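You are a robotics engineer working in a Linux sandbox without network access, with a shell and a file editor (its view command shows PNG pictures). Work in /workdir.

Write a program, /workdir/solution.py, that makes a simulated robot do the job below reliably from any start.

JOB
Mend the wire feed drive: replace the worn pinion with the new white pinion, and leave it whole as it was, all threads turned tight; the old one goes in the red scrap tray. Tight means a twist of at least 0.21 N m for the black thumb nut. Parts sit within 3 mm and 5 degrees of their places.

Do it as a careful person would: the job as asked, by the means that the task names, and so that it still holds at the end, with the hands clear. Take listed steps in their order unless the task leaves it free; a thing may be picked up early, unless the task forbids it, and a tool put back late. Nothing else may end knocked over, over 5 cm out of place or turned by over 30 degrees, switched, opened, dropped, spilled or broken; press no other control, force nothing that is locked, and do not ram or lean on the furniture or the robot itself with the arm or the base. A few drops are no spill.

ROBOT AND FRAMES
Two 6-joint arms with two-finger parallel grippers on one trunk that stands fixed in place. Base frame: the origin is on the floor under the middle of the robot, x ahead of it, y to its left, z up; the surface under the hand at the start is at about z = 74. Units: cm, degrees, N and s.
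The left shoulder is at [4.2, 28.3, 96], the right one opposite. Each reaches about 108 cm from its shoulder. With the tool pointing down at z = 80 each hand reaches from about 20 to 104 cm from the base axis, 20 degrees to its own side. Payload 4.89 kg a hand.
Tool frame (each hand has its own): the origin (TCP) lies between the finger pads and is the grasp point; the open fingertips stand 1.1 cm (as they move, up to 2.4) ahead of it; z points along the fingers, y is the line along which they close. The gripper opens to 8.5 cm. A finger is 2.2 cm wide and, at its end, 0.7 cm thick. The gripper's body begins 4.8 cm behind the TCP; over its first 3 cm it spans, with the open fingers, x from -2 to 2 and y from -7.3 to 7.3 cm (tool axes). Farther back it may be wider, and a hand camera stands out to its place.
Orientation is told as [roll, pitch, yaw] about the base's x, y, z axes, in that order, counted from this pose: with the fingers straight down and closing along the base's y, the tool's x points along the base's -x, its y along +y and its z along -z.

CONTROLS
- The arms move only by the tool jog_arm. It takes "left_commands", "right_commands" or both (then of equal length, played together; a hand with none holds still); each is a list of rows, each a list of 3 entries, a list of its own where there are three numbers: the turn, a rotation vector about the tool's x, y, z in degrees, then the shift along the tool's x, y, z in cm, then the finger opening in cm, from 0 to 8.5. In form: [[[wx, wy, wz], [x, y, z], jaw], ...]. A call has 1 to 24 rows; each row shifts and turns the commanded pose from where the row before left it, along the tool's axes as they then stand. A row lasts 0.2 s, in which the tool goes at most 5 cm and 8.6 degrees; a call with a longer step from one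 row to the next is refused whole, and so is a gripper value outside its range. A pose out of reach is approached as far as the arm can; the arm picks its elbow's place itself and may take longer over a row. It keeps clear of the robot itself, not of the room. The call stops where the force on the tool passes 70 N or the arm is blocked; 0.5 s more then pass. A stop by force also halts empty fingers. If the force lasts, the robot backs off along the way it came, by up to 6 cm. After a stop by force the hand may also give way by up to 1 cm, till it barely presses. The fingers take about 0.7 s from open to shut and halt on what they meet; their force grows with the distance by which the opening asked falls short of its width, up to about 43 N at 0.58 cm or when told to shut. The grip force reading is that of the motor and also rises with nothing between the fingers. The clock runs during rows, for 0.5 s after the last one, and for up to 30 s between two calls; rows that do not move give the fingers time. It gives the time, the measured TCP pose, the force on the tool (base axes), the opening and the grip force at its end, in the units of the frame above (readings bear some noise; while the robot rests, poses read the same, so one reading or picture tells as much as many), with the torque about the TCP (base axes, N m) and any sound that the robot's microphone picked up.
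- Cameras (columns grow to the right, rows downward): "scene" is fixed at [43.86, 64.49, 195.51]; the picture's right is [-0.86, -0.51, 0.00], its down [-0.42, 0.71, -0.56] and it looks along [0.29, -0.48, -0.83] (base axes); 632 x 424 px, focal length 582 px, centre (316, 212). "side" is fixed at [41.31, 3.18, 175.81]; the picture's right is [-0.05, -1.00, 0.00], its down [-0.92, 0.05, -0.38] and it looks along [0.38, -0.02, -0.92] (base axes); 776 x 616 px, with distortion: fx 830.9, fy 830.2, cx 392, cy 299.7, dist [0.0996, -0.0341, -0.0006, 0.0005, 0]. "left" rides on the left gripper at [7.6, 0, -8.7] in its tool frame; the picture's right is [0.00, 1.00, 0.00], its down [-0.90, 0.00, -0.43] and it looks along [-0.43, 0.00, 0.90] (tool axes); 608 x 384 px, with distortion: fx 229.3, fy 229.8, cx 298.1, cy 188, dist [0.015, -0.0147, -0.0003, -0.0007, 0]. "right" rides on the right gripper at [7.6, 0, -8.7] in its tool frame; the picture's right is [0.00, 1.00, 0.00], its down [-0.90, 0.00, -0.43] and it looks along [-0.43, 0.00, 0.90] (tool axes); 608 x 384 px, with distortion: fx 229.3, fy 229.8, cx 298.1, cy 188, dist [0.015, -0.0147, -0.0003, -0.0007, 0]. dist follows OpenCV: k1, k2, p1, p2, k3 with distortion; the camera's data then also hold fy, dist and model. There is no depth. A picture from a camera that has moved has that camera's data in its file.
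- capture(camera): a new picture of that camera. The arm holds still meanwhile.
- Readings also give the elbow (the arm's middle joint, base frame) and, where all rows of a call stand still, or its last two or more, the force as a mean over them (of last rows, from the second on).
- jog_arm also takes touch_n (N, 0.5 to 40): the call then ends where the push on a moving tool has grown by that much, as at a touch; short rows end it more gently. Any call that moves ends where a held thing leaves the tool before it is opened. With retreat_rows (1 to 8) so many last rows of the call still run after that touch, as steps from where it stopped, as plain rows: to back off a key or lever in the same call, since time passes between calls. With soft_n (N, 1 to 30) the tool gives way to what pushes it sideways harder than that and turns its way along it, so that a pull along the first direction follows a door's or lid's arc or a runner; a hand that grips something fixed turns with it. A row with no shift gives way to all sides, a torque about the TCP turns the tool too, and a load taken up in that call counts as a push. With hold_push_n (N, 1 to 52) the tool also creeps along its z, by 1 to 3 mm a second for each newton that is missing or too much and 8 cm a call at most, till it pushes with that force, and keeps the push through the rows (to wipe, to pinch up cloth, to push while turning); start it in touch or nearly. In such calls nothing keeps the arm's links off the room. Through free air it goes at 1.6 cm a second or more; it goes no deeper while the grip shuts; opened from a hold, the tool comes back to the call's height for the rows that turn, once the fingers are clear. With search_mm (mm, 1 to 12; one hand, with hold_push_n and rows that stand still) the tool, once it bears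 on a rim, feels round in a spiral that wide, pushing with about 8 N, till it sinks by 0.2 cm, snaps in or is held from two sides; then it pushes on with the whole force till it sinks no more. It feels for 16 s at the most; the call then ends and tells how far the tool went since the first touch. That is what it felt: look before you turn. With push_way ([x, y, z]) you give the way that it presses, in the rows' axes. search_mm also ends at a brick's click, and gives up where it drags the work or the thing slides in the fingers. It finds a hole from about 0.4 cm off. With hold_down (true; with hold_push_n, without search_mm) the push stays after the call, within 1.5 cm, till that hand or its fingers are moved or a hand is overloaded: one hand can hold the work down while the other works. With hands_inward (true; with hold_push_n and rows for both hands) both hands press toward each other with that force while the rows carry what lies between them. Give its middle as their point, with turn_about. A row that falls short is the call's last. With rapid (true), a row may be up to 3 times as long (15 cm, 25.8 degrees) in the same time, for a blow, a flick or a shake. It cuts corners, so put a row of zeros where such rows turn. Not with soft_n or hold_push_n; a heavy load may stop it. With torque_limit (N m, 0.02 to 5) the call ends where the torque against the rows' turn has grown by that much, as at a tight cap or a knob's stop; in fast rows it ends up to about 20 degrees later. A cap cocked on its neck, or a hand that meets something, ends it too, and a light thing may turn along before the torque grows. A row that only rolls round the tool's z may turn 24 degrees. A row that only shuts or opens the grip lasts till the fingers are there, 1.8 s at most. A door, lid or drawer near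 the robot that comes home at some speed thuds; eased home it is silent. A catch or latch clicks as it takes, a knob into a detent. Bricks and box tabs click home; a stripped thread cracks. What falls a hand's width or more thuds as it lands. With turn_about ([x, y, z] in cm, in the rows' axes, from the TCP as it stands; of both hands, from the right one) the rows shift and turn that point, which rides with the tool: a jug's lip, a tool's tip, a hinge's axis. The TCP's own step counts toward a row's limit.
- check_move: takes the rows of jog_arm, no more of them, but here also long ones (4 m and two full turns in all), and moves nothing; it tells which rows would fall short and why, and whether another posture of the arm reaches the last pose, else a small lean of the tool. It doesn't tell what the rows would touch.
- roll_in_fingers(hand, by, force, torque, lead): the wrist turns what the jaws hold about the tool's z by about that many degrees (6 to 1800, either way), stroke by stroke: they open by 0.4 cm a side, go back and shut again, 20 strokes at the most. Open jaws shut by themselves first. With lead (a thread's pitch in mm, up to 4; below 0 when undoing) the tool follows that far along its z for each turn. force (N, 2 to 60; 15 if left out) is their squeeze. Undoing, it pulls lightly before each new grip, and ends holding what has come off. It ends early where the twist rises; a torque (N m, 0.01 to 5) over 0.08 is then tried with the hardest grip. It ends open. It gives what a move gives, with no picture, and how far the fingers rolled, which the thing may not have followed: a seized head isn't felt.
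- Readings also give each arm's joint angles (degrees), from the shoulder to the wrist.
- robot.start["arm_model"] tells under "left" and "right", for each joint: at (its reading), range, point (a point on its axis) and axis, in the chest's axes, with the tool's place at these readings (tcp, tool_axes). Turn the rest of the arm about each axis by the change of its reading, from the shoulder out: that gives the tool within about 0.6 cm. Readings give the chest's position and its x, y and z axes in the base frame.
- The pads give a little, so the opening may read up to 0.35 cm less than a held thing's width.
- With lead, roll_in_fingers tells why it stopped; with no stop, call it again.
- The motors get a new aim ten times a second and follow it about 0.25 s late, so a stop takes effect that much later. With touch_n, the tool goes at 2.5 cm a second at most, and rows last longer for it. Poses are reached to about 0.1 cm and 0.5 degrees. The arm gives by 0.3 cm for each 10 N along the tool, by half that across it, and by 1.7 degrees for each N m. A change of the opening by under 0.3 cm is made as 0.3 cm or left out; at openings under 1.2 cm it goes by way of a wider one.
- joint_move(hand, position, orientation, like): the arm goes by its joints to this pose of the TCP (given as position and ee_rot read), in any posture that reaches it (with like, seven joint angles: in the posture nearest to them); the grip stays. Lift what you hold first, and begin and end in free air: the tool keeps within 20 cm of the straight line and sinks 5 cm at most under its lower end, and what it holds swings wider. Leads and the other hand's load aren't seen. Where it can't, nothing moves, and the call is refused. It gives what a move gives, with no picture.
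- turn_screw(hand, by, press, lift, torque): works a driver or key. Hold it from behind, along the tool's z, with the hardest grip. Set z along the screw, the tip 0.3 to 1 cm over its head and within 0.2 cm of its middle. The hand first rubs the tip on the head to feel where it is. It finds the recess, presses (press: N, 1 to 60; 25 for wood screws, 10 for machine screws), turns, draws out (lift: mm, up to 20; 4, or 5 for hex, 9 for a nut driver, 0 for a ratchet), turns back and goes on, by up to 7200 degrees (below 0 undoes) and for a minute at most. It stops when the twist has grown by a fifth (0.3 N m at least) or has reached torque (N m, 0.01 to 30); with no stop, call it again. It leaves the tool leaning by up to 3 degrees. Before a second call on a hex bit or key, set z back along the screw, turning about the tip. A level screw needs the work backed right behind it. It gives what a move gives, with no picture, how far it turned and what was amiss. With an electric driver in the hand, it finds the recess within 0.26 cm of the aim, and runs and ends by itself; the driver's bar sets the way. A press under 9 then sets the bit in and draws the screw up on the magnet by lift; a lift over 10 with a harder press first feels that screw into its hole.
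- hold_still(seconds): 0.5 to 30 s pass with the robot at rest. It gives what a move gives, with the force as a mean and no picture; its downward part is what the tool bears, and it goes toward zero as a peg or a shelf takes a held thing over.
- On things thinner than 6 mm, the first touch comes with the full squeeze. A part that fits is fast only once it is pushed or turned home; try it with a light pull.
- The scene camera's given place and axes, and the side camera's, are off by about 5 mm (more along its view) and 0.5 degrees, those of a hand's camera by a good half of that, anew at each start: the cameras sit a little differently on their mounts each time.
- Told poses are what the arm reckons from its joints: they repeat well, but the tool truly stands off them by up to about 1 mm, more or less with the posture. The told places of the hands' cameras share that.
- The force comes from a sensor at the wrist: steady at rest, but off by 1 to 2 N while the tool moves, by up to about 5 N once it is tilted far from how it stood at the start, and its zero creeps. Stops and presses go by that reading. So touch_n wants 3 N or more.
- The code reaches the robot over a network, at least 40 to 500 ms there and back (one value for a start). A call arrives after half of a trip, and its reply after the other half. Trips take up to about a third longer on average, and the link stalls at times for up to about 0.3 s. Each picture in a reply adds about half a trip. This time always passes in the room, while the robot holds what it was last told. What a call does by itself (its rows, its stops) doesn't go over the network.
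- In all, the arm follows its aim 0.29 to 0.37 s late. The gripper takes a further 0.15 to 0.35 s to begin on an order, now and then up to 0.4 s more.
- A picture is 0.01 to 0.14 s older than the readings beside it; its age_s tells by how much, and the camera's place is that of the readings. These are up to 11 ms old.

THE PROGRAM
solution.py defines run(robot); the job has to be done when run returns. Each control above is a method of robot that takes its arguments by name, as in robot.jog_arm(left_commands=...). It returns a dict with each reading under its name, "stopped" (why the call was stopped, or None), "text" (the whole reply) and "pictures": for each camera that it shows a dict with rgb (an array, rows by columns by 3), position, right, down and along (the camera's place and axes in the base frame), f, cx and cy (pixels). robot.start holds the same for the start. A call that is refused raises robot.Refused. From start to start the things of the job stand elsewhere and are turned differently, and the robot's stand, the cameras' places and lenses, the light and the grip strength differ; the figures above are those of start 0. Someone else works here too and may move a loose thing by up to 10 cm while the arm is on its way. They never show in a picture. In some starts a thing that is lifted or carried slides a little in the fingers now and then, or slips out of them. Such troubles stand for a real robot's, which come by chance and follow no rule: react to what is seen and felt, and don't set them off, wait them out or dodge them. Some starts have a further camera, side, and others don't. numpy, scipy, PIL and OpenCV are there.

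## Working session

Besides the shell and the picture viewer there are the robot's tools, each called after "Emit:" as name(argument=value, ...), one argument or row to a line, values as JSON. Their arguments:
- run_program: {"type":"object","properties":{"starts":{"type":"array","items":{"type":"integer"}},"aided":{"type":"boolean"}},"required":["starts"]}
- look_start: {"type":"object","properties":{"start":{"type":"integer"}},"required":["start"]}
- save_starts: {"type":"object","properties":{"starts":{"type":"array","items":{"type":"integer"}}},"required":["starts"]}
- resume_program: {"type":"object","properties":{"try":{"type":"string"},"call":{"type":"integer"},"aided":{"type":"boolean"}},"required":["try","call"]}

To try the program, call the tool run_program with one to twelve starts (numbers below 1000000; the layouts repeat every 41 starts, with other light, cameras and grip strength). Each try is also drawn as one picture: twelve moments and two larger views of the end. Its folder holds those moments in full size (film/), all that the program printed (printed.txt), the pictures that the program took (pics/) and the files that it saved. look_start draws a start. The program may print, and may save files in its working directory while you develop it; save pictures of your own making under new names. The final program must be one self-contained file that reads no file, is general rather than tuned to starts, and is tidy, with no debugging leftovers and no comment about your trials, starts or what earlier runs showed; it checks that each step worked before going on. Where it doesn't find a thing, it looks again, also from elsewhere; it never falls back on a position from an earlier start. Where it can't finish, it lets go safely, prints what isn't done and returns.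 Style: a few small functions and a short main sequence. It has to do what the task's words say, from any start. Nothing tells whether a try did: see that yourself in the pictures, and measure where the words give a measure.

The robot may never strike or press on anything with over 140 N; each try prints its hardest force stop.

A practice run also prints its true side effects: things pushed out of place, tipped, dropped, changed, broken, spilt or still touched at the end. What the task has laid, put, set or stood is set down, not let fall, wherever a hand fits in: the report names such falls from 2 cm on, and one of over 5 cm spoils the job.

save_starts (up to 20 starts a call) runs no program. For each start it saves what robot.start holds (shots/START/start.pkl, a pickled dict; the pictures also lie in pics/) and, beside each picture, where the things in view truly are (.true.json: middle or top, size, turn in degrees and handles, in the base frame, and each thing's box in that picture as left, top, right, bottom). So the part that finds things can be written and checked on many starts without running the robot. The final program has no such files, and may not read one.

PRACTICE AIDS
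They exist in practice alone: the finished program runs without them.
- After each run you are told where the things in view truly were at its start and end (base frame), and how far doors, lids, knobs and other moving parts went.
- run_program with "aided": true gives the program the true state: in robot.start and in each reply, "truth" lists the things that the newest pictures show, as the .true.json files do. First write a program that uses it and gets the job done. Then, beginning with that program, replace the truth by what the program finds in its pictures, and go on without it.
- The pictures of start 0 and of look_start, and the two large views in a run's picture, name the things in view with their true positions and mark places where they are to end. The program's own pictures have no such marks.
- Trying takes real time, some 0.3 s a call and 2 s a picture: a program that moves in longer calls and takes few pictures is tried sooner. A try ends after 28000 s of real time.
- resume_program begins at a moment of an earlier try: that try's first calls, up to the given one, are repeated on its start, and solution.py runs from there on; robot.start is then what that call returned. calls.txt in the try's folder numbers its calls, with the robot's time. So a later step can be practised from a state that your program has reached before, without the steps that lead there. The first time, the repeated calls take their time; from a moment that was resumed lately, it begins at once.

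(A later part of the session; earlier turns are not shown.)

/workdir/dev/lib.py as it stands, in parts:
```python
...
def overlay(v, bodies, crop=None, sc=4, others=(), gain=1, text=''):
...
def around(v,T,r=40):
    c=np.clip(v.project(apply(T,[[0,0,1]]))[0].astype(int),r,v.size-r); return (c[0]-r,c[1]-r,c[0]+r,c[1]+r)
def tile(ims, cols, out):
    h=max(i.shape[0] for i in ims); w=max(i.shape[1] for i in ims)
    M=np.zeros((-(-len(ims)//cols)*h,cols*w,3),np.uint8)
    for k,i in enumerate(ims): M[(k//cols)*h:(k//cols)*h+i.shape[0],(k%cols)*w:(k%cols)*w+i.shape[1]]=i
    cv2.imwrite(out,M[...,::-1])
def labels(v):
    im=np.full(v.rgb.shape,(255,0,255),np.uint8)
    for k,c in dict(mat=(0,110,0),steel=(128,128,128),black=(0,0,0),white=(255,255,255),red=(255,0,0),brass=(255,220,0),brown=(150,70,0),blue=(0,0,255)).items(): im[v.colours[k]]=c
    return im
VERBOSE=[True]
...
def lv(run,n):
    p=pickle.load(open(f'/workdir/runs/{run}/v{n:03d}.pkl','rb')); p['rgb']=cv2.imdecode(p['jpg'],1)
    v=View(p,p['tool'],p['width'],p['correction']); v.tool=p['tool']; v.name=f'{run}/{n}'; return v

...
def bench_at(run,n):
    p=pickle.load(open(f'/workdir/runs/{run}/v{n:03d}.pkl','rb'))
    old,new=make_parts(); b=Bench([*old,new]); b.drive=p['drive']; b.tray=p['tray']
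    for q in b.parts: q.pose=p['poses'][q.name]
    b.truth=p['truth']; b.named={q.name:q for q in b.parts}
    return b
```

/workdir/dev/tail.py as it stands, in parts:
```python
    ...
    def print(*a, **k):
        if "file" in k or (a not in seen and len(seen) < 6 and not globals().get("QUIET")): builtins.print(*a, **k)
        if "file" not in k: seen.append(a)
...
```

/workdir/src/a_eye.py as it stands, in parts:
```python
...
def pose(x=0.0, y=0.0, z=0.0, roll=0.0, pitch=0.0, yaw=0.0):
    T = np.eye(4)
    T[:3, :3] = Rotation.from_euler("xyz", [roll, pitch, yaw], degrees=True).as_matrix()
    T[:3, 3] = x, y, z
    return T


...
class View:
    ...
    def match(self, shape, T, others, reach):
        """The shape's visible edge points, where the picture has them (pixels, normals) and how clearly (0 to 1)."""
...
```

```bash
cd /workdir; grep check runs/015_start9/log.txt | cut -c1-500; cat > dev/ev.py <<'E'
import sys,re
# compact event log: found lines with the nearest truth
run=sys.argv[1]; t0=float(sys.argv[2]) if len(sys.argv)>2 else 0; t1=float(sys.argv[3]) if len(sys.argv)>3 else 1e9
import numpy as np
truth=[]; view=0; last=''; best=''; out=[]
for l in open(f'/workdir/runs/{run}/log.txt'):
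    m=re.match(r' *([\d.]+) (.*)',l)
    if not m: print(l.rstrip()); continue
    t,r=float(m[1]),m[2]
    if r.startswith('      .'): continue
    if r.startswith('view'): view=int(r.split()[1]); truth=[]; best=''; continue
    if 'guess truth' in r:
        c=np.array(re.search(r'\[(.*)\]',r)[1].split(),float); truth.append((c,r.split('tilt')[1].strip())); continue
    if 'guess' in r:
        if not best: best=re.search(r'score.*?tilt',r)[0][:-4].replace('score ','s').replace('found ','f').replace('colour ','c').replace('n ','n')
        continue
    if not t0<=t<=t1: continue
    if r.startswith('found'):
        c=np.array(re.search(r'\[(.*)\]',r)[1].split(),float)
        s=f"v{view} found {r[6:r.index('[')].strip()} ({c[0]:.1f},{c[1]:.1f},{c[2]:.1f}) tilt {r.split('tilt')[1].strip()} {best}"
        if truth:
            k=min(truth,key=lambda q:np.hypot(*(q[0][:2]-c[:2]))); s+=f" | true ({k[0][0]:.1f},{k[0][1]:.1f},{k[0][2]:.1f}) {k[1]}"
        r=s
    r=re.sub(r' +',' ',r)
    if r.startswith('=='):
        if r==last: continue
        last=r
    if r.startswith('TROUBLE'): r=f'v{view} '+r
    if r.startswith('set down') and abs(float(r.split()[-1]))<0.15: continue
    if r.startswith(('stroke','  twist',' twist','check')): continue
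    if out and out[-1][1][5:40]==r[5:40] and 'TROUBLE' in r: continue
    out.append((t,r))
for t,r in out: print(int(t),r[:150])
E
python dev/ev.py 015_start3 440
```

```text
  31.9 check {'stopped': None, 'text': 'every row is in reach', 'every row is in reach': '', 'truth': [{'name': 'white pinion', 'centre': [71.1, -1.4, 74.9], 'size': [3.0, 3.0, 1.9], 'yaw': 168.0, 'tilt': 0, 'foot_top_z': [74.0, 75.9]}, {'name': 'brass wire guide', 'centre': [84.8, 0.0, 83.1], 'size': [1.8, 3.5, 2.3], 'yaw': -90.0, 'tilt': 0, 'foot_top_z': [82.0, 84.3]}, {'name': 'red bearing bar', 'centre': [82.0, 0.0, 84.9], 'size': [10.4, 3.0, 1.0], 'yaw': -90.0, 'tilt': 0, 'foot_top_z': [84.
  31.9 check {'stopped': None, 'text': 'left hand would fall short: row 2 (row 2: the arm would meet the other arm; short by 28.4 cm and 0.0 degrees; no clear posture reaches the last pose from here)', 'left hand would fall short': 'row 2 (row 2: the arm would meet the other arm; short by 28.4 cm and 0.0 degrees; no clear posture reaches the last pose from here)', 'truth': [{'name': 'white pinion', 'centre': [71.1, -1.4, 74.9], 'size': [3.0, 3.0, 1.9], 'yaw': 168.0, 'tilt': 0, 'foot_top_z': [74.
447 set down wire guide height 0.64
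449 == down_step ['wire guide']
456 v34 found wire guide (-20.4,19.8,0.9) tilt 90 s230 f0.68 n314 c0.86 | true (-20.9,21.0,0.9) 90
463 turn down wire guide -180 [ 55.99 25.4 76.79 -0. -30. 91.99] 3.46 [ 0. 0. 0. -0. 60. 90.]
479 set down wire guide height 0.38
482 == up_step ['wire guide']
512 v44 found wire guide (-14.3,19.7,2.3) tilt 180 s70 f0.24 n297 c0.80 | true (-14.6,19.9,1.1) 180
516 turn up wire guide 98 [ 62.66 25.19 76.79 0. -30. -89.78] 1.8 [ 0. 0. 0. -0. 60. 90.]
523 v45 TROUBLE the fingers met something over the wire guide [-14.22 20.94 4.25 0.3 -29.9 -89.83]
533 v47 found wire guide (-15.3,18.6,2.4) tilt 132 s146 f0.42 n309 c0.84 | true (-14.8,18.8,1.2) 133
536 turn up wire guide 78 [63. 23.87 76.78 0. 30. 12.87] 1.8 [ 0. 0. 0. -0. -30. 90.]
567 v52 found wire guide (-20.1,26.0,2.3) tilt 180 s222 f0.68 n305 c0.84 | true (-20.0,25.5,1.1) 180
572 turn up wire guide 98 [ 56.9 30.47 76.78 -0. -30. 90.73] 1.8 [ 0. 0. 0. -0. 60. 90.]
588 set down wire guide height 0.49
609 v58 found wire guide (-25.9,26.0,1.1) tilt 90 s127 f0.44 n315 c0.78 | true (-26.0,24.9,1.7) 90
615 turn up wire guide 8 [ 50.96 29.3 76.78 -0. -30. 84.98] 1.8 [ 0. 0. 0. -0. 60. 90.]
631 set down wire guide height 0.49
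640 v61 found wire guide (-22.2,22.1,0.0) tilt 0 s256 f0.80 n299 c0.86 | true (-22.1,22.7,1.1) 0
640 == down_step ['cap']
646 v63 found cap (-20.1,-7.9,0.0) tilt 0 s102 f0.78 n113 c0.96 | true (-20.0,-7.9,0.6) 0
649 turn down cap -90 [ 56.2 -2.91 76.78 0. -30. 0. ] 1.82 [ 0. 0. 0. -0. 60. 90.]
666 set down cap height 0.68
675 v66 found cap (-14.1,-19.9,0.9) tilt 90 s88 f0.67 n130 c0.91 | true (-13.9,-19.2,0.9) 87
679 turn down cap -180 [ 62.75 -14.81 76.78 0. -30. 89.85] 1.82 [ 0. 0. 0. -0. 60. 90.]
696 set down cap height 2.3
696 v67 TROUBLE the cap did not meet the ground where it should [-19.76 -22.07 3.5 -1.5 60.5 88.87]
701 set down cap height 3.62
710 set down cap height 0.97
714 set down cap height 0.97
724 v69 found cap (-14.0,27.9,1.2) tilt 180 s118 f0.78 n146 c0.94 | true (-13.9,28.0,0.6) 180
727 turn down cap -180 [62.96 32.94 76.55 0. 0. 0. ] 1.82 [ 0. 0. 0. 0. 0. 90.]
746 == up_step ['cap']
752 v72 found cap (-14.1,24.0,1.2) tilt 180 s118 f0.78 n146 c0.94 | true (-14.0,24.0,0.6) 180
755 turn up cap 98 [ 62.83 28.45 76.78 0. -30. 90. ] 1.81 [ 0. 0. 0. -0. 60. 90.]
771 set down cap height 0.69
780 v75 found cap (-14.2,30.1,0.9) tilt 90 s80 f0.64 n130 c0.86 | true (-14.2,29.5,0.9) 90
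784 turn up cap 8 [ 62.68 33.93 76.78 0. -30. 87.56] 1.82 [ 0. 0. 0. -0. 60. 90.]
799 set down cap height 1.07
799 v76 TROUBLE the cap did not meet the ground where it should [-14.01 27.83 2.16 -0.1 60.1 90.27]
804 set down cap height 1.07
809 set down cap height 1.07
819 set down cap height 3.32
829 v78 found cap (-25.9,-21.9,-0.0) tilt 0 s95 f0.72 n112 c0.96 | true (-25.8,-21.8,0.6) 0
829 == down_step ['right thumb nut']
835 v80 found right thumb nut (-20.2,4.0,0.0) tilt 0 s158 f0.83 n186 c0.76 | true (-20.1,4.0,0.8) 0
838 turn down right thumb nut -90 [ 56.44 9.5 76.79 0. -30. -60. ] 2.76 [ 0. 0. 0. -0. 60. 90.]
857 set down right thumb nut height 0.19
867 v83 found right thumb nut (-14.0,19.9,1.4) tilt 90 s121 f0.69 n239 c0.60 | true (-13.8,20.8,1.3) 90
872 turn down right thumb nut -179 [ 62.97 25.43 76.78 -0. -30. 91.34] 2.76 [ 0. 0. 0. -0. 60. 90.]
888 set down right thumb nut height 1.09
888 v84 TROUBLE the right thumb nut did not meet the ground where it should [-14.02 29.3 2.16 -0.2 59.8 90.27]
892 set down right thumb nut height 1.09
897 set down right thumb nut height 1.09
903 set down right thumb nut height 1.1
912 v86 found right thumb nut (-27.8,27.8,1.6) tilt 180 s172 f0.69 n278 c0.76 | true (-27.8,27.9,0.8) 180
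916 turn down right thumb nut -180 [49.6 33.12 76.8 -0. 30. 30. ] 2.76 [ 0. 0. 0. 0. 30. 90.]
934 == up_step ['right thumb nut']
940 v89 found right thumb nut (-22.1,32.0,1.6) tilt 180 s176 f0.70 n280 c0.77 | true (-22.0,32.1,0.8) 180
944 turn up right thumb nut 99 [ 55.15 36.6 76.8 0. -30. 120. ] 2.76 [ 0. 0. 0. -0. 60. 90.]
961 set down right thumb nut height 0.2
971 v92 found right thumb nut (-28.6,32.0,1.4) tilt 90 s121 f0.65 n241 c0.65 | true (-28.5,31.2,1.3) 90
978 turn up right thumb nut 9 [ 48.4 35.44 76.79 0. -30. 89.04] 2.76 [ 0. 0. 0. -0. 60. 90.]
995 set down right thumb nut height 0.58
1004 v95 found right thumb nut (-24.1,31.8,0.0) tilt 0 s157 f0.81 n185 c0.77 | true (-24.0,31.9,0.8) 0
1004 == down_step ['right feed roller']
1010 v97 found right feed roller (-14.1,-2.1,0.0) tilt 0 s412 f0.79 n555 c0.79 | true (-14.0,-2.0,1.2) 0
1013 turn down right feed roller -90 [ 62.32 2.65 76.81 0. -30. 30. ] 3.92 [ 0. 0. 0. -0. 60. 90.]
1174 v128 TROUBLE the right feed roller was not found [-14.35 -0.33 10. 0.1 0. 0.37]
1198 v133 found right feed roller (-14.1,6.1,2.0) tilt 90 s114 f0.44 n417 c0.70 | true (-14.1,5.2,1.9) 90
1206 turn down right feed roller -179 [ 62.84 10.96 76.99 0. -30. -87.93] 3.92 [ 0. 0. 0. -0. 60. 90.]
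1229 == up_step ['right feed roller']
1236 v136 found right feed roller (-14.0,0.0,0.0) tilt 0 s403 f0.79 n554 c0.77 | true (-13.9,0.0,1.2) 0
1236 == down_step ['white pinion']
1243 v139 found white pinion (-5.3,16.6,0.0) tilt 0 s169 f0.67 n291 c0.97 | true (-5.2,16.6,0.9) 0
1245 turn down white pinion -90 [ 71.62 22.09 76.78 0. -30. -90. ] 2.84 [ 0. 0. 0. -0. 60. 90.]
1266 set down white pinion height 0.18
1276 v142 found white pinion (-14.2,20.1,1.4) tilt 90 s151 f0.56 n254 c0.94 | true (-14.2,21.0,1.4) 90
1283 turn down white pinion -179 [ 62.7 24.99 76.79 0. -30. 89.66] 2.84 [ 0. 0. 0. -0. 60. 90.]
1301 == up_step ['white pinion']
1308 v145 found white pinion (-14.1,27.9,1.9) tilt 180 s151 f0.58 n188 c0.94 | true (-14.0,28.0,0.9) 180
1312 turn up white pinion 99 [ 62.91 32.39 76.79 0. -30. 90. ] 2.84 [ 0. 0. 0. -0. 60. 90.]
1338 v148 found white pinion (-14.0,24.0,1.4) tilt 90 s184 f0.67 n254 c0.96 | true (-13.9,23.1,1.4) 90
1345 turn up white pinion 9 [ 62.94 28.07 76.8 0. -30. 90.94] 2.84 [ 0. 0. 0. -0. 60. 90.]
1360 set down white pinion height 1.19
1360 v149 TROUBLE the white pinion did not meet the ground where it should [-13.96 31.39 2.17 -0.2 59.8 89.97]
1373 set down white pinion height 1.15
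1390 v151 found white pinion (-14.2,-18.2,0.0) tilt 0 s187 f0.62 n277 c0.94 | true (-14.0,-18.2,0.9) 0
1390 == drop_step ['wire guide']
1397 v153 found wire guide (-22.2,22.1,0.0) tilt 0 s255 f0.80 n299 c0.86 | true (-22.1,22.7,1.1) 0
1413 DROP wire guide -1.7036464970695917 0.7591000701230755
1416 == up_step ['wire guide']
1420 v155 found wire guide (-4.5,0.1,8.0) tilt 90 s227 f0.77 n287 c0.79 | true (-4.2,-1.2,7.9) 90
1427 turn up wire guide 71 [ 72.66 3.52 83.81 0. -15. 120.69] 3.46 [ 0. 0. 0. -0. 60. 90.]
1462 v158 found wire guide (-14.1,20.0,0.0) tilt 0 s281 f0.85 n308 c0.86 | true (-14.6,20.0,1.1) 0
1462 == drop_step ['cap']
1468 v160 found cap (-25.9,-21.9,-0.0) tilt 0 s92 f0.70 n112 c0.94 | true (-25.8,-21.8,0.6) 0
1483 DROP cap -3.4537129577578303 1.49910380837043
1487 == up_step ['cap']
1492 v162 found cap (-3.4,3.6,8.3) tilt 180 s123 f0.81 n146 c0.96 | true (-3.2,3.6,7.6) 180
1494 turn up cap 150 [ 72.99 8.59 83.83 0. -30. 0. ] 1.82 [ 0. 0. 0. -0. 60. 90.]
1518 set down cap height 0.8
1528 v165 found cap (-14.2,28.1,0.9) tilt 90 s76 f0.60 n130 c0.87 | true (-14.2,27.6,0.9) 89
1531 turn up cap 8 [ 62.63 32. 76.78 -0. -30. 83.42] 1.82 [ 0. 0. 0. -0. 60. 90.]
1551 set down cap height 3.11
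1551 v166 TROUBLE the cap did not meet the ground where it should [-23.64 -20.16 4.26 -1. 60. 89.57]
1562 set down cap height 1.03
1568 set down cap height 1.05
1581 v168 found cap (-23.8,26.1,0.0) tilt 0 s100 f0.79 n112 c0.93 | true (-23.7,26.2,0.6) 0
1581 == drop_step ['left thumb nut']
1586 v170 found left thumb nut (-19.9,11.7,0.0) tilt 0 s152 f0.79 n185 c0.77 | true (-19.7,11.8,0.8) 0
1599 DROP left thumb nut -2.9055984446745695 -3.0047150026820115
1602 == up_step ['left thumb nut']
1612 v175 found left thumb nut (-10.2,-37.7,-0.0) tilt 0 s138 f0.87 n186 c0.71 | true (-10.1,-37.6,0.8) 0
1612 == drop_step ['left feed roller']
1619 v177 found left feed roller (-27.6,15.8,0.0) tilt 0 s395 f0.79 n552 c0.77 | true (-27.5,15.9,1.2) 0
1635 DROP left feed roller -1.9733133216074625 -3.4415388387116215
1638 == up_step ['left feed roller']
1651 v182 found left feed roller (-24.7,-2.6,0.0) tilt 0 s396 f0.79 n524 c0.83 | true (-24.5,-2.6,1.2) 0
1651 == drop_step ['white pinion']
1656 v184 found white pinion (-14.2,-18.2,0.0) tilt 0 s187 f0.62 n277 c0.95 | true (-14.0,-18.2,0.9) 0
1671 DROP white pinion -4.98098932480646 2.347933870342086
1674 == up_step ['white pinion']
1696 v192 found white pinion (-31.8,8.2,0.0) tilt 0 s208 f0.67 n278 c0.98 | true (-31.6,8.2,0.9) 0
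1696 == drop_step ['bearing bar']
1703 v194 found bearing bar (-28.8,-3.9,0.0) tilt 0 s624 f0.89 n364 c0.92 | true (-28.7,-3.8,0.5) 0
1707 turn up bearing bar 193 [ 48.06 0.64 76.79 0. 30. -89.33] 3.0 [ 0. 0. 0. 0. 30. 90.]
1715 v195 TROUBLE the fingers met something over the bearing bar [-28.79 -4.6 3.23 0.4 30.1 -89.33]
1724 v197 found bearing bar (-28.8,-3.9,0.0) tilt 0 s606 f0.87 n364 c0.92 | true (-28.7,-3.8,0.5) 0
1728 turn up bearing bar 195 [ 48.07 0.63 76.79 -0. -30. 90.71] 3.0 [ 0. 0. 0. -0. -30. 90.]
1751 v200 found bearing bar (-28.1,-16.1,0.0) tilt 0 s596 f0.88 n350 c0.91 | true (-27.9,-16.0,0.5) 0
1767 DROP bearing bar -6.469267275655584 3.8251320239651996
1771 == up_step ['bearing bar']
1804 v212 TROUBLE the bearing bar was not found [ 2.81 -13.69 24.35 -1.2 -2.2 0.27]
1949 GAVE UP gave up after 5 tries
```

```bash
cd /workdir && for r in 9 28 17; do echo "--- $r"; python dev/ev.py 015_start$r 0 | grep -v 'meet the ground' | grep -E -A1 'TROUBLE|GAVE|DROP' | grep -v '^--' | grep -v '== ' | cut -c1-125 | head -42; done
```

```text
--- 9
511 v35 TROUBLE the left hand did not get to [ 53. -25. 79.] [-27.32 -22.08 18.17 0.3 -27.4 80.09]
519 v37 found wire guide (-28.1,-24.0,0.9) tilt 90 s189 f0.56 n313 c0.86 | true (-28.7,-22.9,0.9) 90
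532 v38 TROUBLE the left hand did not get to [ 53. -25. 79.] [-27.36 -22.04 18.25 0.1 -27.3 80.59]
541 v40 found wire guide (-28.1,-24.0,0.9) tilt 90 s209 f0.63 n313 c0.86 | true (-28.7,-22.9,0.9) 90
554 v41 TROUBLE the left hand did not get to [ 53. -25. 79.] [-27.32 -22.09 18.02 -0.3 -26.8 81.09]
563 v43 found wire guide (-28.1,-24.0,0.9) tilt 90 s191 f0.57 n313 c0.87 | true (-28.7,-22.9,0.9) 90
577 v44 TROUBLE the left hand did not get to [ 53. -24. 79.] [-27.52 -22.13 18.08 -0.4 -27.1 80.79]
585 v46 found wire guide (-28.1,-24.0,0.9) tilt 90 s206 f0.61 n313 c0.87 | true (-28.7,-22.9,0.9) 90
599 v47 TROUBLE the left hand did not get to [ 53. -24. 79.] [-27.4 -22.19 18.26 -0.2 -27.1 81.39]
601 GAVE UP gave up after 5 tries
676 v53 TROUBLE the wire guide slipped from the fingers [-24.03 23.65 7.02 0.1 -0.2 56.49]
695 v57 found wire guide (-30.0,21.6,0.9) tilt 90 s212 f0.68 n296 c0.85 | true (-29.4,22.6,0.9) 90
928 v80 TROUBLE the right thumb nut slipped from the fingers [-27.79 -5.01 7.04 -0.2 -11. 90.79]
938 v82 found right thumb nut (-27.7,-5.7,0.0) tilt 0 s158 f0.80 n185 c0.79 | true (-27.7,-5.8,0.8) 0
1185 v113 TROUBLE the right feed roller was not found [-22.53 -14.88 9.96 -0. 0.1 0.19]
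1836 GAVE UP gave up after 5 tries
1984 v245 TROUBLE the right feed roller was not found [-22.6 -15. 9.97 0. 0. -0.11]
2640 GAVE UP gave up after 5 tries
2726 v361 TROUBLE the left hand did not get to [ 66. -26. 79.] [-16.13 -26.43 8.85 -0.5 -17.1 49.99]
2733 v363 found white pinion (-15.8,-23.9,1.9) tilt 180 s112 f0.42 n198 c0.97 | true (-16.0,-24.1,0.9) 180
2741 v364 TROUBLE the left hand did not get to [ 66. -26. 79.] [-16.23 -26.77 9.47 -0.6 -16.4 48.39]
2749 v366 found white pinion (-15.8,-23.9,1.9) tilt 180 s116 f0.44 n199 c0.97 | true (-16.0,-24.1,0.9) 180
2757 v367 TROUBLE the left hand did not get to [ 66. -26. 79.] [-16.17 -26.83 9.45 -1. -16.4 48.69]
2764 v369 found white pinion (-15.8,-23.9,1.9) tilt 180 s116 f0.45 n198 c0.97 | true (-16.0,-24.1,0.9) 180
2773 v370 TROUBLE the left hand did not get to [ 66. -26. 79.] [-16.14 -26.74 9.45 -0.7 -16.3 48.39]
2780 v372 found white pinion (-15.8,-23.9,1.9) tilt 180 s115 f0.44 n199 c0.97 | true (-16.0,-24.1,0.9) 180
2788 v373 TROUBLE the left hand did not get to [ 66. -26. 79.] [-16.15 -26.82 9.55 -0.8 -16.4 48.59]
2791 GAVE UP gave up after 5 tries
2814 DROP wire guide -2.9228157470401985 -2.9059531686713087
2891 DROP cap -6.94068772240314 5.40015209227394
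3051 DROP left thumb nut -1.9763711547527913 -2.7457710040347485
3165 DROP left feed roller -5.967483123070418 -5.0444033982168
3218 v422 TROUBLE the left hand did not get to [ 66. -26. 79.] [-16.15 -26.18 8.65 -0.6 -17.5 51.99]
3225 v424 found white pinion (-15.8,-23.9,1.9) tilt 180 s112 f0.42 n198 c0.97 | true (-16.0,-24.1,0.9) 180
3233 v425 TROUBLE the left hand did not get to [ 66. -26. 79.] [-16.18 -26.76 9.45 -0.6 -16.2 48.59]
3240 v427 found white pinion (-15.8,-23.9,1.9) tilt 180 s113 f0.43 n198 c0.97 | true (-16.0,-24.1,0.9) 180
3248 v428 TROUBLE the left hand did not get to [ 66. -26. 79.] [-16.13 -26.76 9.47 -0.7 -16.2 48.59]
3255 v430 found white pinion (-15.8,-23.9,1.9) tilt 180 s114 f0.44 n198 c0.97 | true (-16.0,-24.1,0.9) 180
3263 v431 TROUBLE the left hand did not get to [ 66. -26. 79.] [-16.12 -26.79 9.39 -0.6 -16.3 48.29]
3270 v433 found white pinion (-15.8,-23.9,1.9) tilt 180 s112 f0.43 n199 c0.97 | true (-16.0,-24.1,0.9) 180
3279 v434 TROUBLE the left hand did not get to [ 66. -26. 79.] [-16.12 -26.75 9.56 -0.8 -16.6 48.39]
3281 GAVE UP gave up after 5 tries
--- 28
468 v35 TROUBLE the fingers met something over the wire guide [-24.7 17.79 5.18 -0.2 -30.1 122.91]
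478 v37 found wire guide (-25.1,18.4,1.1) tilt 90 s94 f0.41 n318 c0.68 | true (-26.0,19.5,1.7) 90
493 v38 TROUBLE the fingers met something over the wire guide [-24.65 17.9 5.17 -0.1 -30. 124.11]
503 v40 found wire guide (-26.5,18.6,1.1) tilt 90 s92 f0.41 n322 c0.70 | true (-26.0,19.6,1.7) 90
516 v41 TROUBLE the fingers met something over the wire guide [-26.62 18.51 4.31 0.3 -30. 34.51]
524 v43 found wire guide (-26.5,20.0,1.1) tilt 90 s115 f0.45 n318 c0.74 | true (-25.7,19.6,1.7) 90
540 v44 TROUBLE the fingers missed the wire guide [-25.88 19.93 2.81 -0.1 -30. -5.09]
547 v46 found wire guide (-25.4,18.9,0.9) tilt 90 s99 f0.38 n318 c0.78 | true (-25.6,19.9,1.7) 90
564 v47 TROUBLE the fingers missed the wire guide [-24.86 19.49 2.8 -0.1 -29.8 93.41]
568 GAVE UP gave up after 5 tries
589 v50 TROUBLE the fingers missed the wire guide [-24.02 19.94 2.8 -0.2 29.9 6.91]
634 v62 found wire guide (-23.7,19.0,1.1) tilt 90 s92 f0.35 n318 c0.77 | true (-24.9,19.8,1.7) 90
650 v63 TROUBLE the fingers missed the wire guide [-24.47 20.46 2.8 -0.1 -29.8 -60.59]
666 v67 found wire guide (-20.0,24.9,1.1) tilt 90 s108 f0.43 n312 c0.76 | true (-19.5,25.6,1.7) 90
681 v68 TROUBLE the fingers missed the wire guide [-18.52 25.68 2.86 -0.1 30.1 32.21]
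750 v84 TROUBLE the wire guide was not found [ 0.06 35.93 25.51 0.2 0.1 -0.19]
756 v86 found wire guide (-19.7,26.2,0.9) tilt 90 s96 f0.44 n295 c0.66 | true (-19.5,25.1,1.7) 90
773 v87 TROUBLE the fingers missed the wire guide [-18.59 24.76 2.87 -0.3 -30.3 110.31]
777 GAVE UP gave up after 5 tries
1247 v147 TROUBLE the right feed roller was not found [-0.04 35.99 25.43 -0.1 0. -0.09]
1489 v204 found right feed roller (-23.6,-3.3,2.0) tilt 90 s117 f0.40 n407 c0.68 | true (-23.9,-4.0,1.2) 0
1643 v233 TROUBLE the right feed roller was not found [ 2.72 -7.12 18.41 -0.2 -0.7 -0.29]
1646 GAVE UP gave up after 5 tries
1754 v261 TROUBLE the right feed roller was not found [-19.74 4.96 10. -0.1 0.1 -0.49]
1810 v275 found right feed roller (-4.7,-15.0,2.0) tilt 90 s324 f0.25 n420 c1.00 | true (-14.5,9.1,1.9) 90
1826 v276 TROUBLE the fingers met something over the right feed roller [ -5.22 -14.67 4.77 0.4 -0.1 -27.99]
1870 v292 TROUBLE the right feed roller was not found [ 0.02 -8.17 17.39 0.2 0. 0.01]
2106 GAVE UP gave up after 5 tries
2348 v377 TROUBLE the fingers missed the white pinion [-19.35 4.11 2.86 -0.4 -30. 91.71]
2358 v379 found white pinion (-18.1,4.6,1.4) tilt 90 s117 f0.41 n274 c0.89 | true (-19.3,4.7,1.4) 90
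2429 v385 TROUBLE the fingers missed the wire guide [-18.37 26.54 2.82 0. -29.9 -66.79]
2437 v387 found wire guide (-18.4,27.2,0.9) tilt 90 s94 f0.47 n295 c0.62 | true (-18.1,25.9,1.7) 90
2456 v388 TROUBLE the fingers missed the wire guide [-17.2 25.91 2.78 0.4 -30.1 116.81]
2466 v390 found wire guide (-16.7,25.5,0.9) tilt 90 s110 f0.51 n248 c0.69 | true (-17.4,26.3,1.7) 90
2483 v391 TROUBLE the fingers missed the wire guide [-16.93 27.23 2.86 0.1 -30. -63.39]
2492 v393 found wire guide (-15.6,26.1,1.1) tilt 90 s103 f0.44 n317 c0.69 | true (-16.7,26.6,1.7) 90
2544 DROP wire guide -1.216077086270892 2.7916540504303953
2614 DROP cap -4.3545106349834946 4.369624689585974
2677 DROP left thumb nut -2.906841061577956 -2.56194621761178
2846 GAVE UP gave up after 5 tries
2876 DROP left feed roller -1.7032386549823881 -5.632119066385506
3067 DROP white pinion -2.452071066010431 -2.3165013254173346
--- 17
488 v32 TROUBLE the fingers missed the wire guide [-28.6 16.57 2.76 0.1 -30. -90.38]
505 v36 found wire guide (-27.8,21.1,-0.0) tilt 0 s254 f0.76 n310 c0.88 | true (-28.4,21.3,1.1) 0
514 v37 TROUBLE the left hand did not get to [37. 32. 79.] [-29.12 21.18 17.68 -0.2 -28.8 -18.38]
522 v39 found wire guide (-27.8,21.1,-0.0) tilt 0 s260 f0.77 n310 c0.88 | true (-28.4,21.3,1.1) 0
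531 v40 TROUBLE the left hand did not get to [37. 32. 79.] [-29.17 21.03 17.74 0.2 -28.6 -18.28]
539 v42 found wire guide (-27.8,21.1,-0.0) tilt 0 s263 f0.79 n310 c0.88 | true (-28.4,21.3,1.1) 0
548 v43 TROUBLE the left hand did not get to [37. 32. 79.] [-29.25 21.15 17.85 0.2 -29. -18.08]
556 v45 found wire guide (-27.7,21.1,-0.0) tilt 0 s260 f0.78 n310 c0.88 | true (-28.4,21.3,1.1) 0
738 v68 TROUBLE the wire guide was not found [ 0.01 36.19 25.35 0. 0.1 0.12]
921 v102 TROUBLE the wire guide was not found [ 0.1 36.01 25.45 0. 0.3 0.22]
1011 GAVE UP gave up after 5 tries
1276 GAVE UP gave up after 5 tries
1442 v159 TROUBLE the right feed roller slipped from the fingers [-14.36 -1.28 9.04 -0.3 -20.6 36.52]
1451 v161 found right feed roller (-14.2,-1.5,0.0) tilt 0 s380 f0.75 n557 c0.77 | true (-14.2,-1.5,1.2) 0
1615 v188 TROUBLE the right feed roller was not found [-5.99 20.64 10. 0.2 0.1 0.02]
2193 GAVE UP gave up after 5 tries
2241 v308 TROUBLE the right feed roller was not found [-5.85 20.68 10. 0. -0.2 0.12]
2815 GAVE UP gave up after 5 tries
2953 v433 TROUBLE the white pinion was not found [ 0.24 35.87 25.44 0.1 0.2 -0.08]
3104 GAVE UP gave up after 5 tries
3152 v479 TROUBLE the white pinion was not found [-0. 36.03 25.52 0.3 0.3 0.02]
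3360 GAVE UP gave up after 5 tries
3418 v541 TROUBLE the wire guide was not found [ 0.07 35.94 25.55 -0.1 0. 0.02]
3669 GAVE UP gave up after 5 tries
3727 v613 TROUBLE the wire guide was not found [-0.05 35.89 25.56 0. 0.1 0.22]
3970 GAVE UP gave up after 5 tries
3989 v671 TROUBLE the cap slipped from the fingers [-9.9 7.88 16.45 -0.1 0. 90.02]
3997 v673 found cap (-9.5,7.7,0.0) tilt 0 s34 f0.44 n112 c0.77 
4005 v673 TROUBLE the fingers missed the cap [-9.47 7.6 2.56 0.3 -0.2 0.42]
4013 v675 found cap (-10.9,7.7,-0.0) tilt 0 s41 f0.47 n114 c0.81 
4021 v675 TROUBLE the fingers missed the cap [-10.92 7.65 2.48 0.2 -0.2 30.22]
4044 v683 found cap (-10.9,7.5,0.0) tilt 0 s32 f0.41 n112 c0.78 
4052 v683 TROUBLE the fingers missed the cap [-10.95 7.53 2.46 0. 0. 30.22]
4061 v685 found cap (-10.9,7.5,-0.0) tilt 0 s32 f0.40 n113 c0.80 
4068 v685 TROUBLE the fingers missed the cap [-10.89 7.57 2.6 0. -0.2 30.12]
4072 GAVE UP gave up after 5 tries
4085 v687 TROUBLE the fingers missed the cap [-10.95 7.61 2.5 0.3 -0.1 30.02]
4159 v709 found cap (-10.9,7.6,-0.0) tilt 0 s36 f0.43 n113 c0.80 
4167 v709 TROUBLE the fingers missed the cap [-10.89 7.64 2.55 0.3 0.1 30.22]
4175 v711 found cap (-11.0,7.7,-0.0) tilt 0 s34 f0.42 n113 c0.80 
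4183 v711 TROUBLE the fingers missed the cap [-10.99 7.73 2.51 0.1 -0.2 30.22]
4199 v716 found cap (-11.0,7.7,-0.0) tilt 0 s33 f0.40 n112 c0.82 
```

```bash
cd /workdir/dev && cat > t8.py <<'E'
from lib import *
import warnings; warnings.simplefilter('ignore')
VERBOSE[0]=False
def truths(b,name):
    key=name.split()[-1]
    return [t for t in b.truth or [] if t['name'].endswith(key) and 'tilt' in t and (key!='pinion' or t['name']==name)]
if __name__=='__main__':
    cases=[('015_start28',37,'wire guide'),('015_start3',44,'wire guide'),('015_start3',133,'right feed roller'),('015_start17',188,'right feed roller'),
     ('015_start28',379,'white pinion'),('015_start17',673,'cap'),('015_start3',83,'right thumb nut'),('015_start3',86,'right thumb nut'),('015_start3',69,'cap'),('015_start3',202,'bearing bar'),('015_start9',363,'white pinion'),('015_start3',155,'wire guide')]
    ims=[]
    for run,n,name in cases:
        b=bench_at(run,n); p=b.named[name]; ts=truths(b,name); v=lv(run,n)
        c=min((t['centre'] for t in ts),key=lambda c:norm(np.array(c[:2])-v.tool[:2,3])) if ts else p.pose[:3,3]*[1,1,0]+[0,0,75]
        crop=around(v,pose(*c)@pose(z=-1),40 if name!='bearing bar' else 80); sc=4 if name!='bearing bar' else 2
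        ims.append(overlay(v,[],crop,sc,text=f'{run[9:]}/{n}'))
        ims.append(cv2.resize(labels(v)[crop[1]:crop[3],crop[0]:crop[2]],None,fx=sc,fy=sc,interpolation=0))
    tile(ims,6,'/workdir/v/a.png')
E
python t8.py
```

```text
(no output)
```

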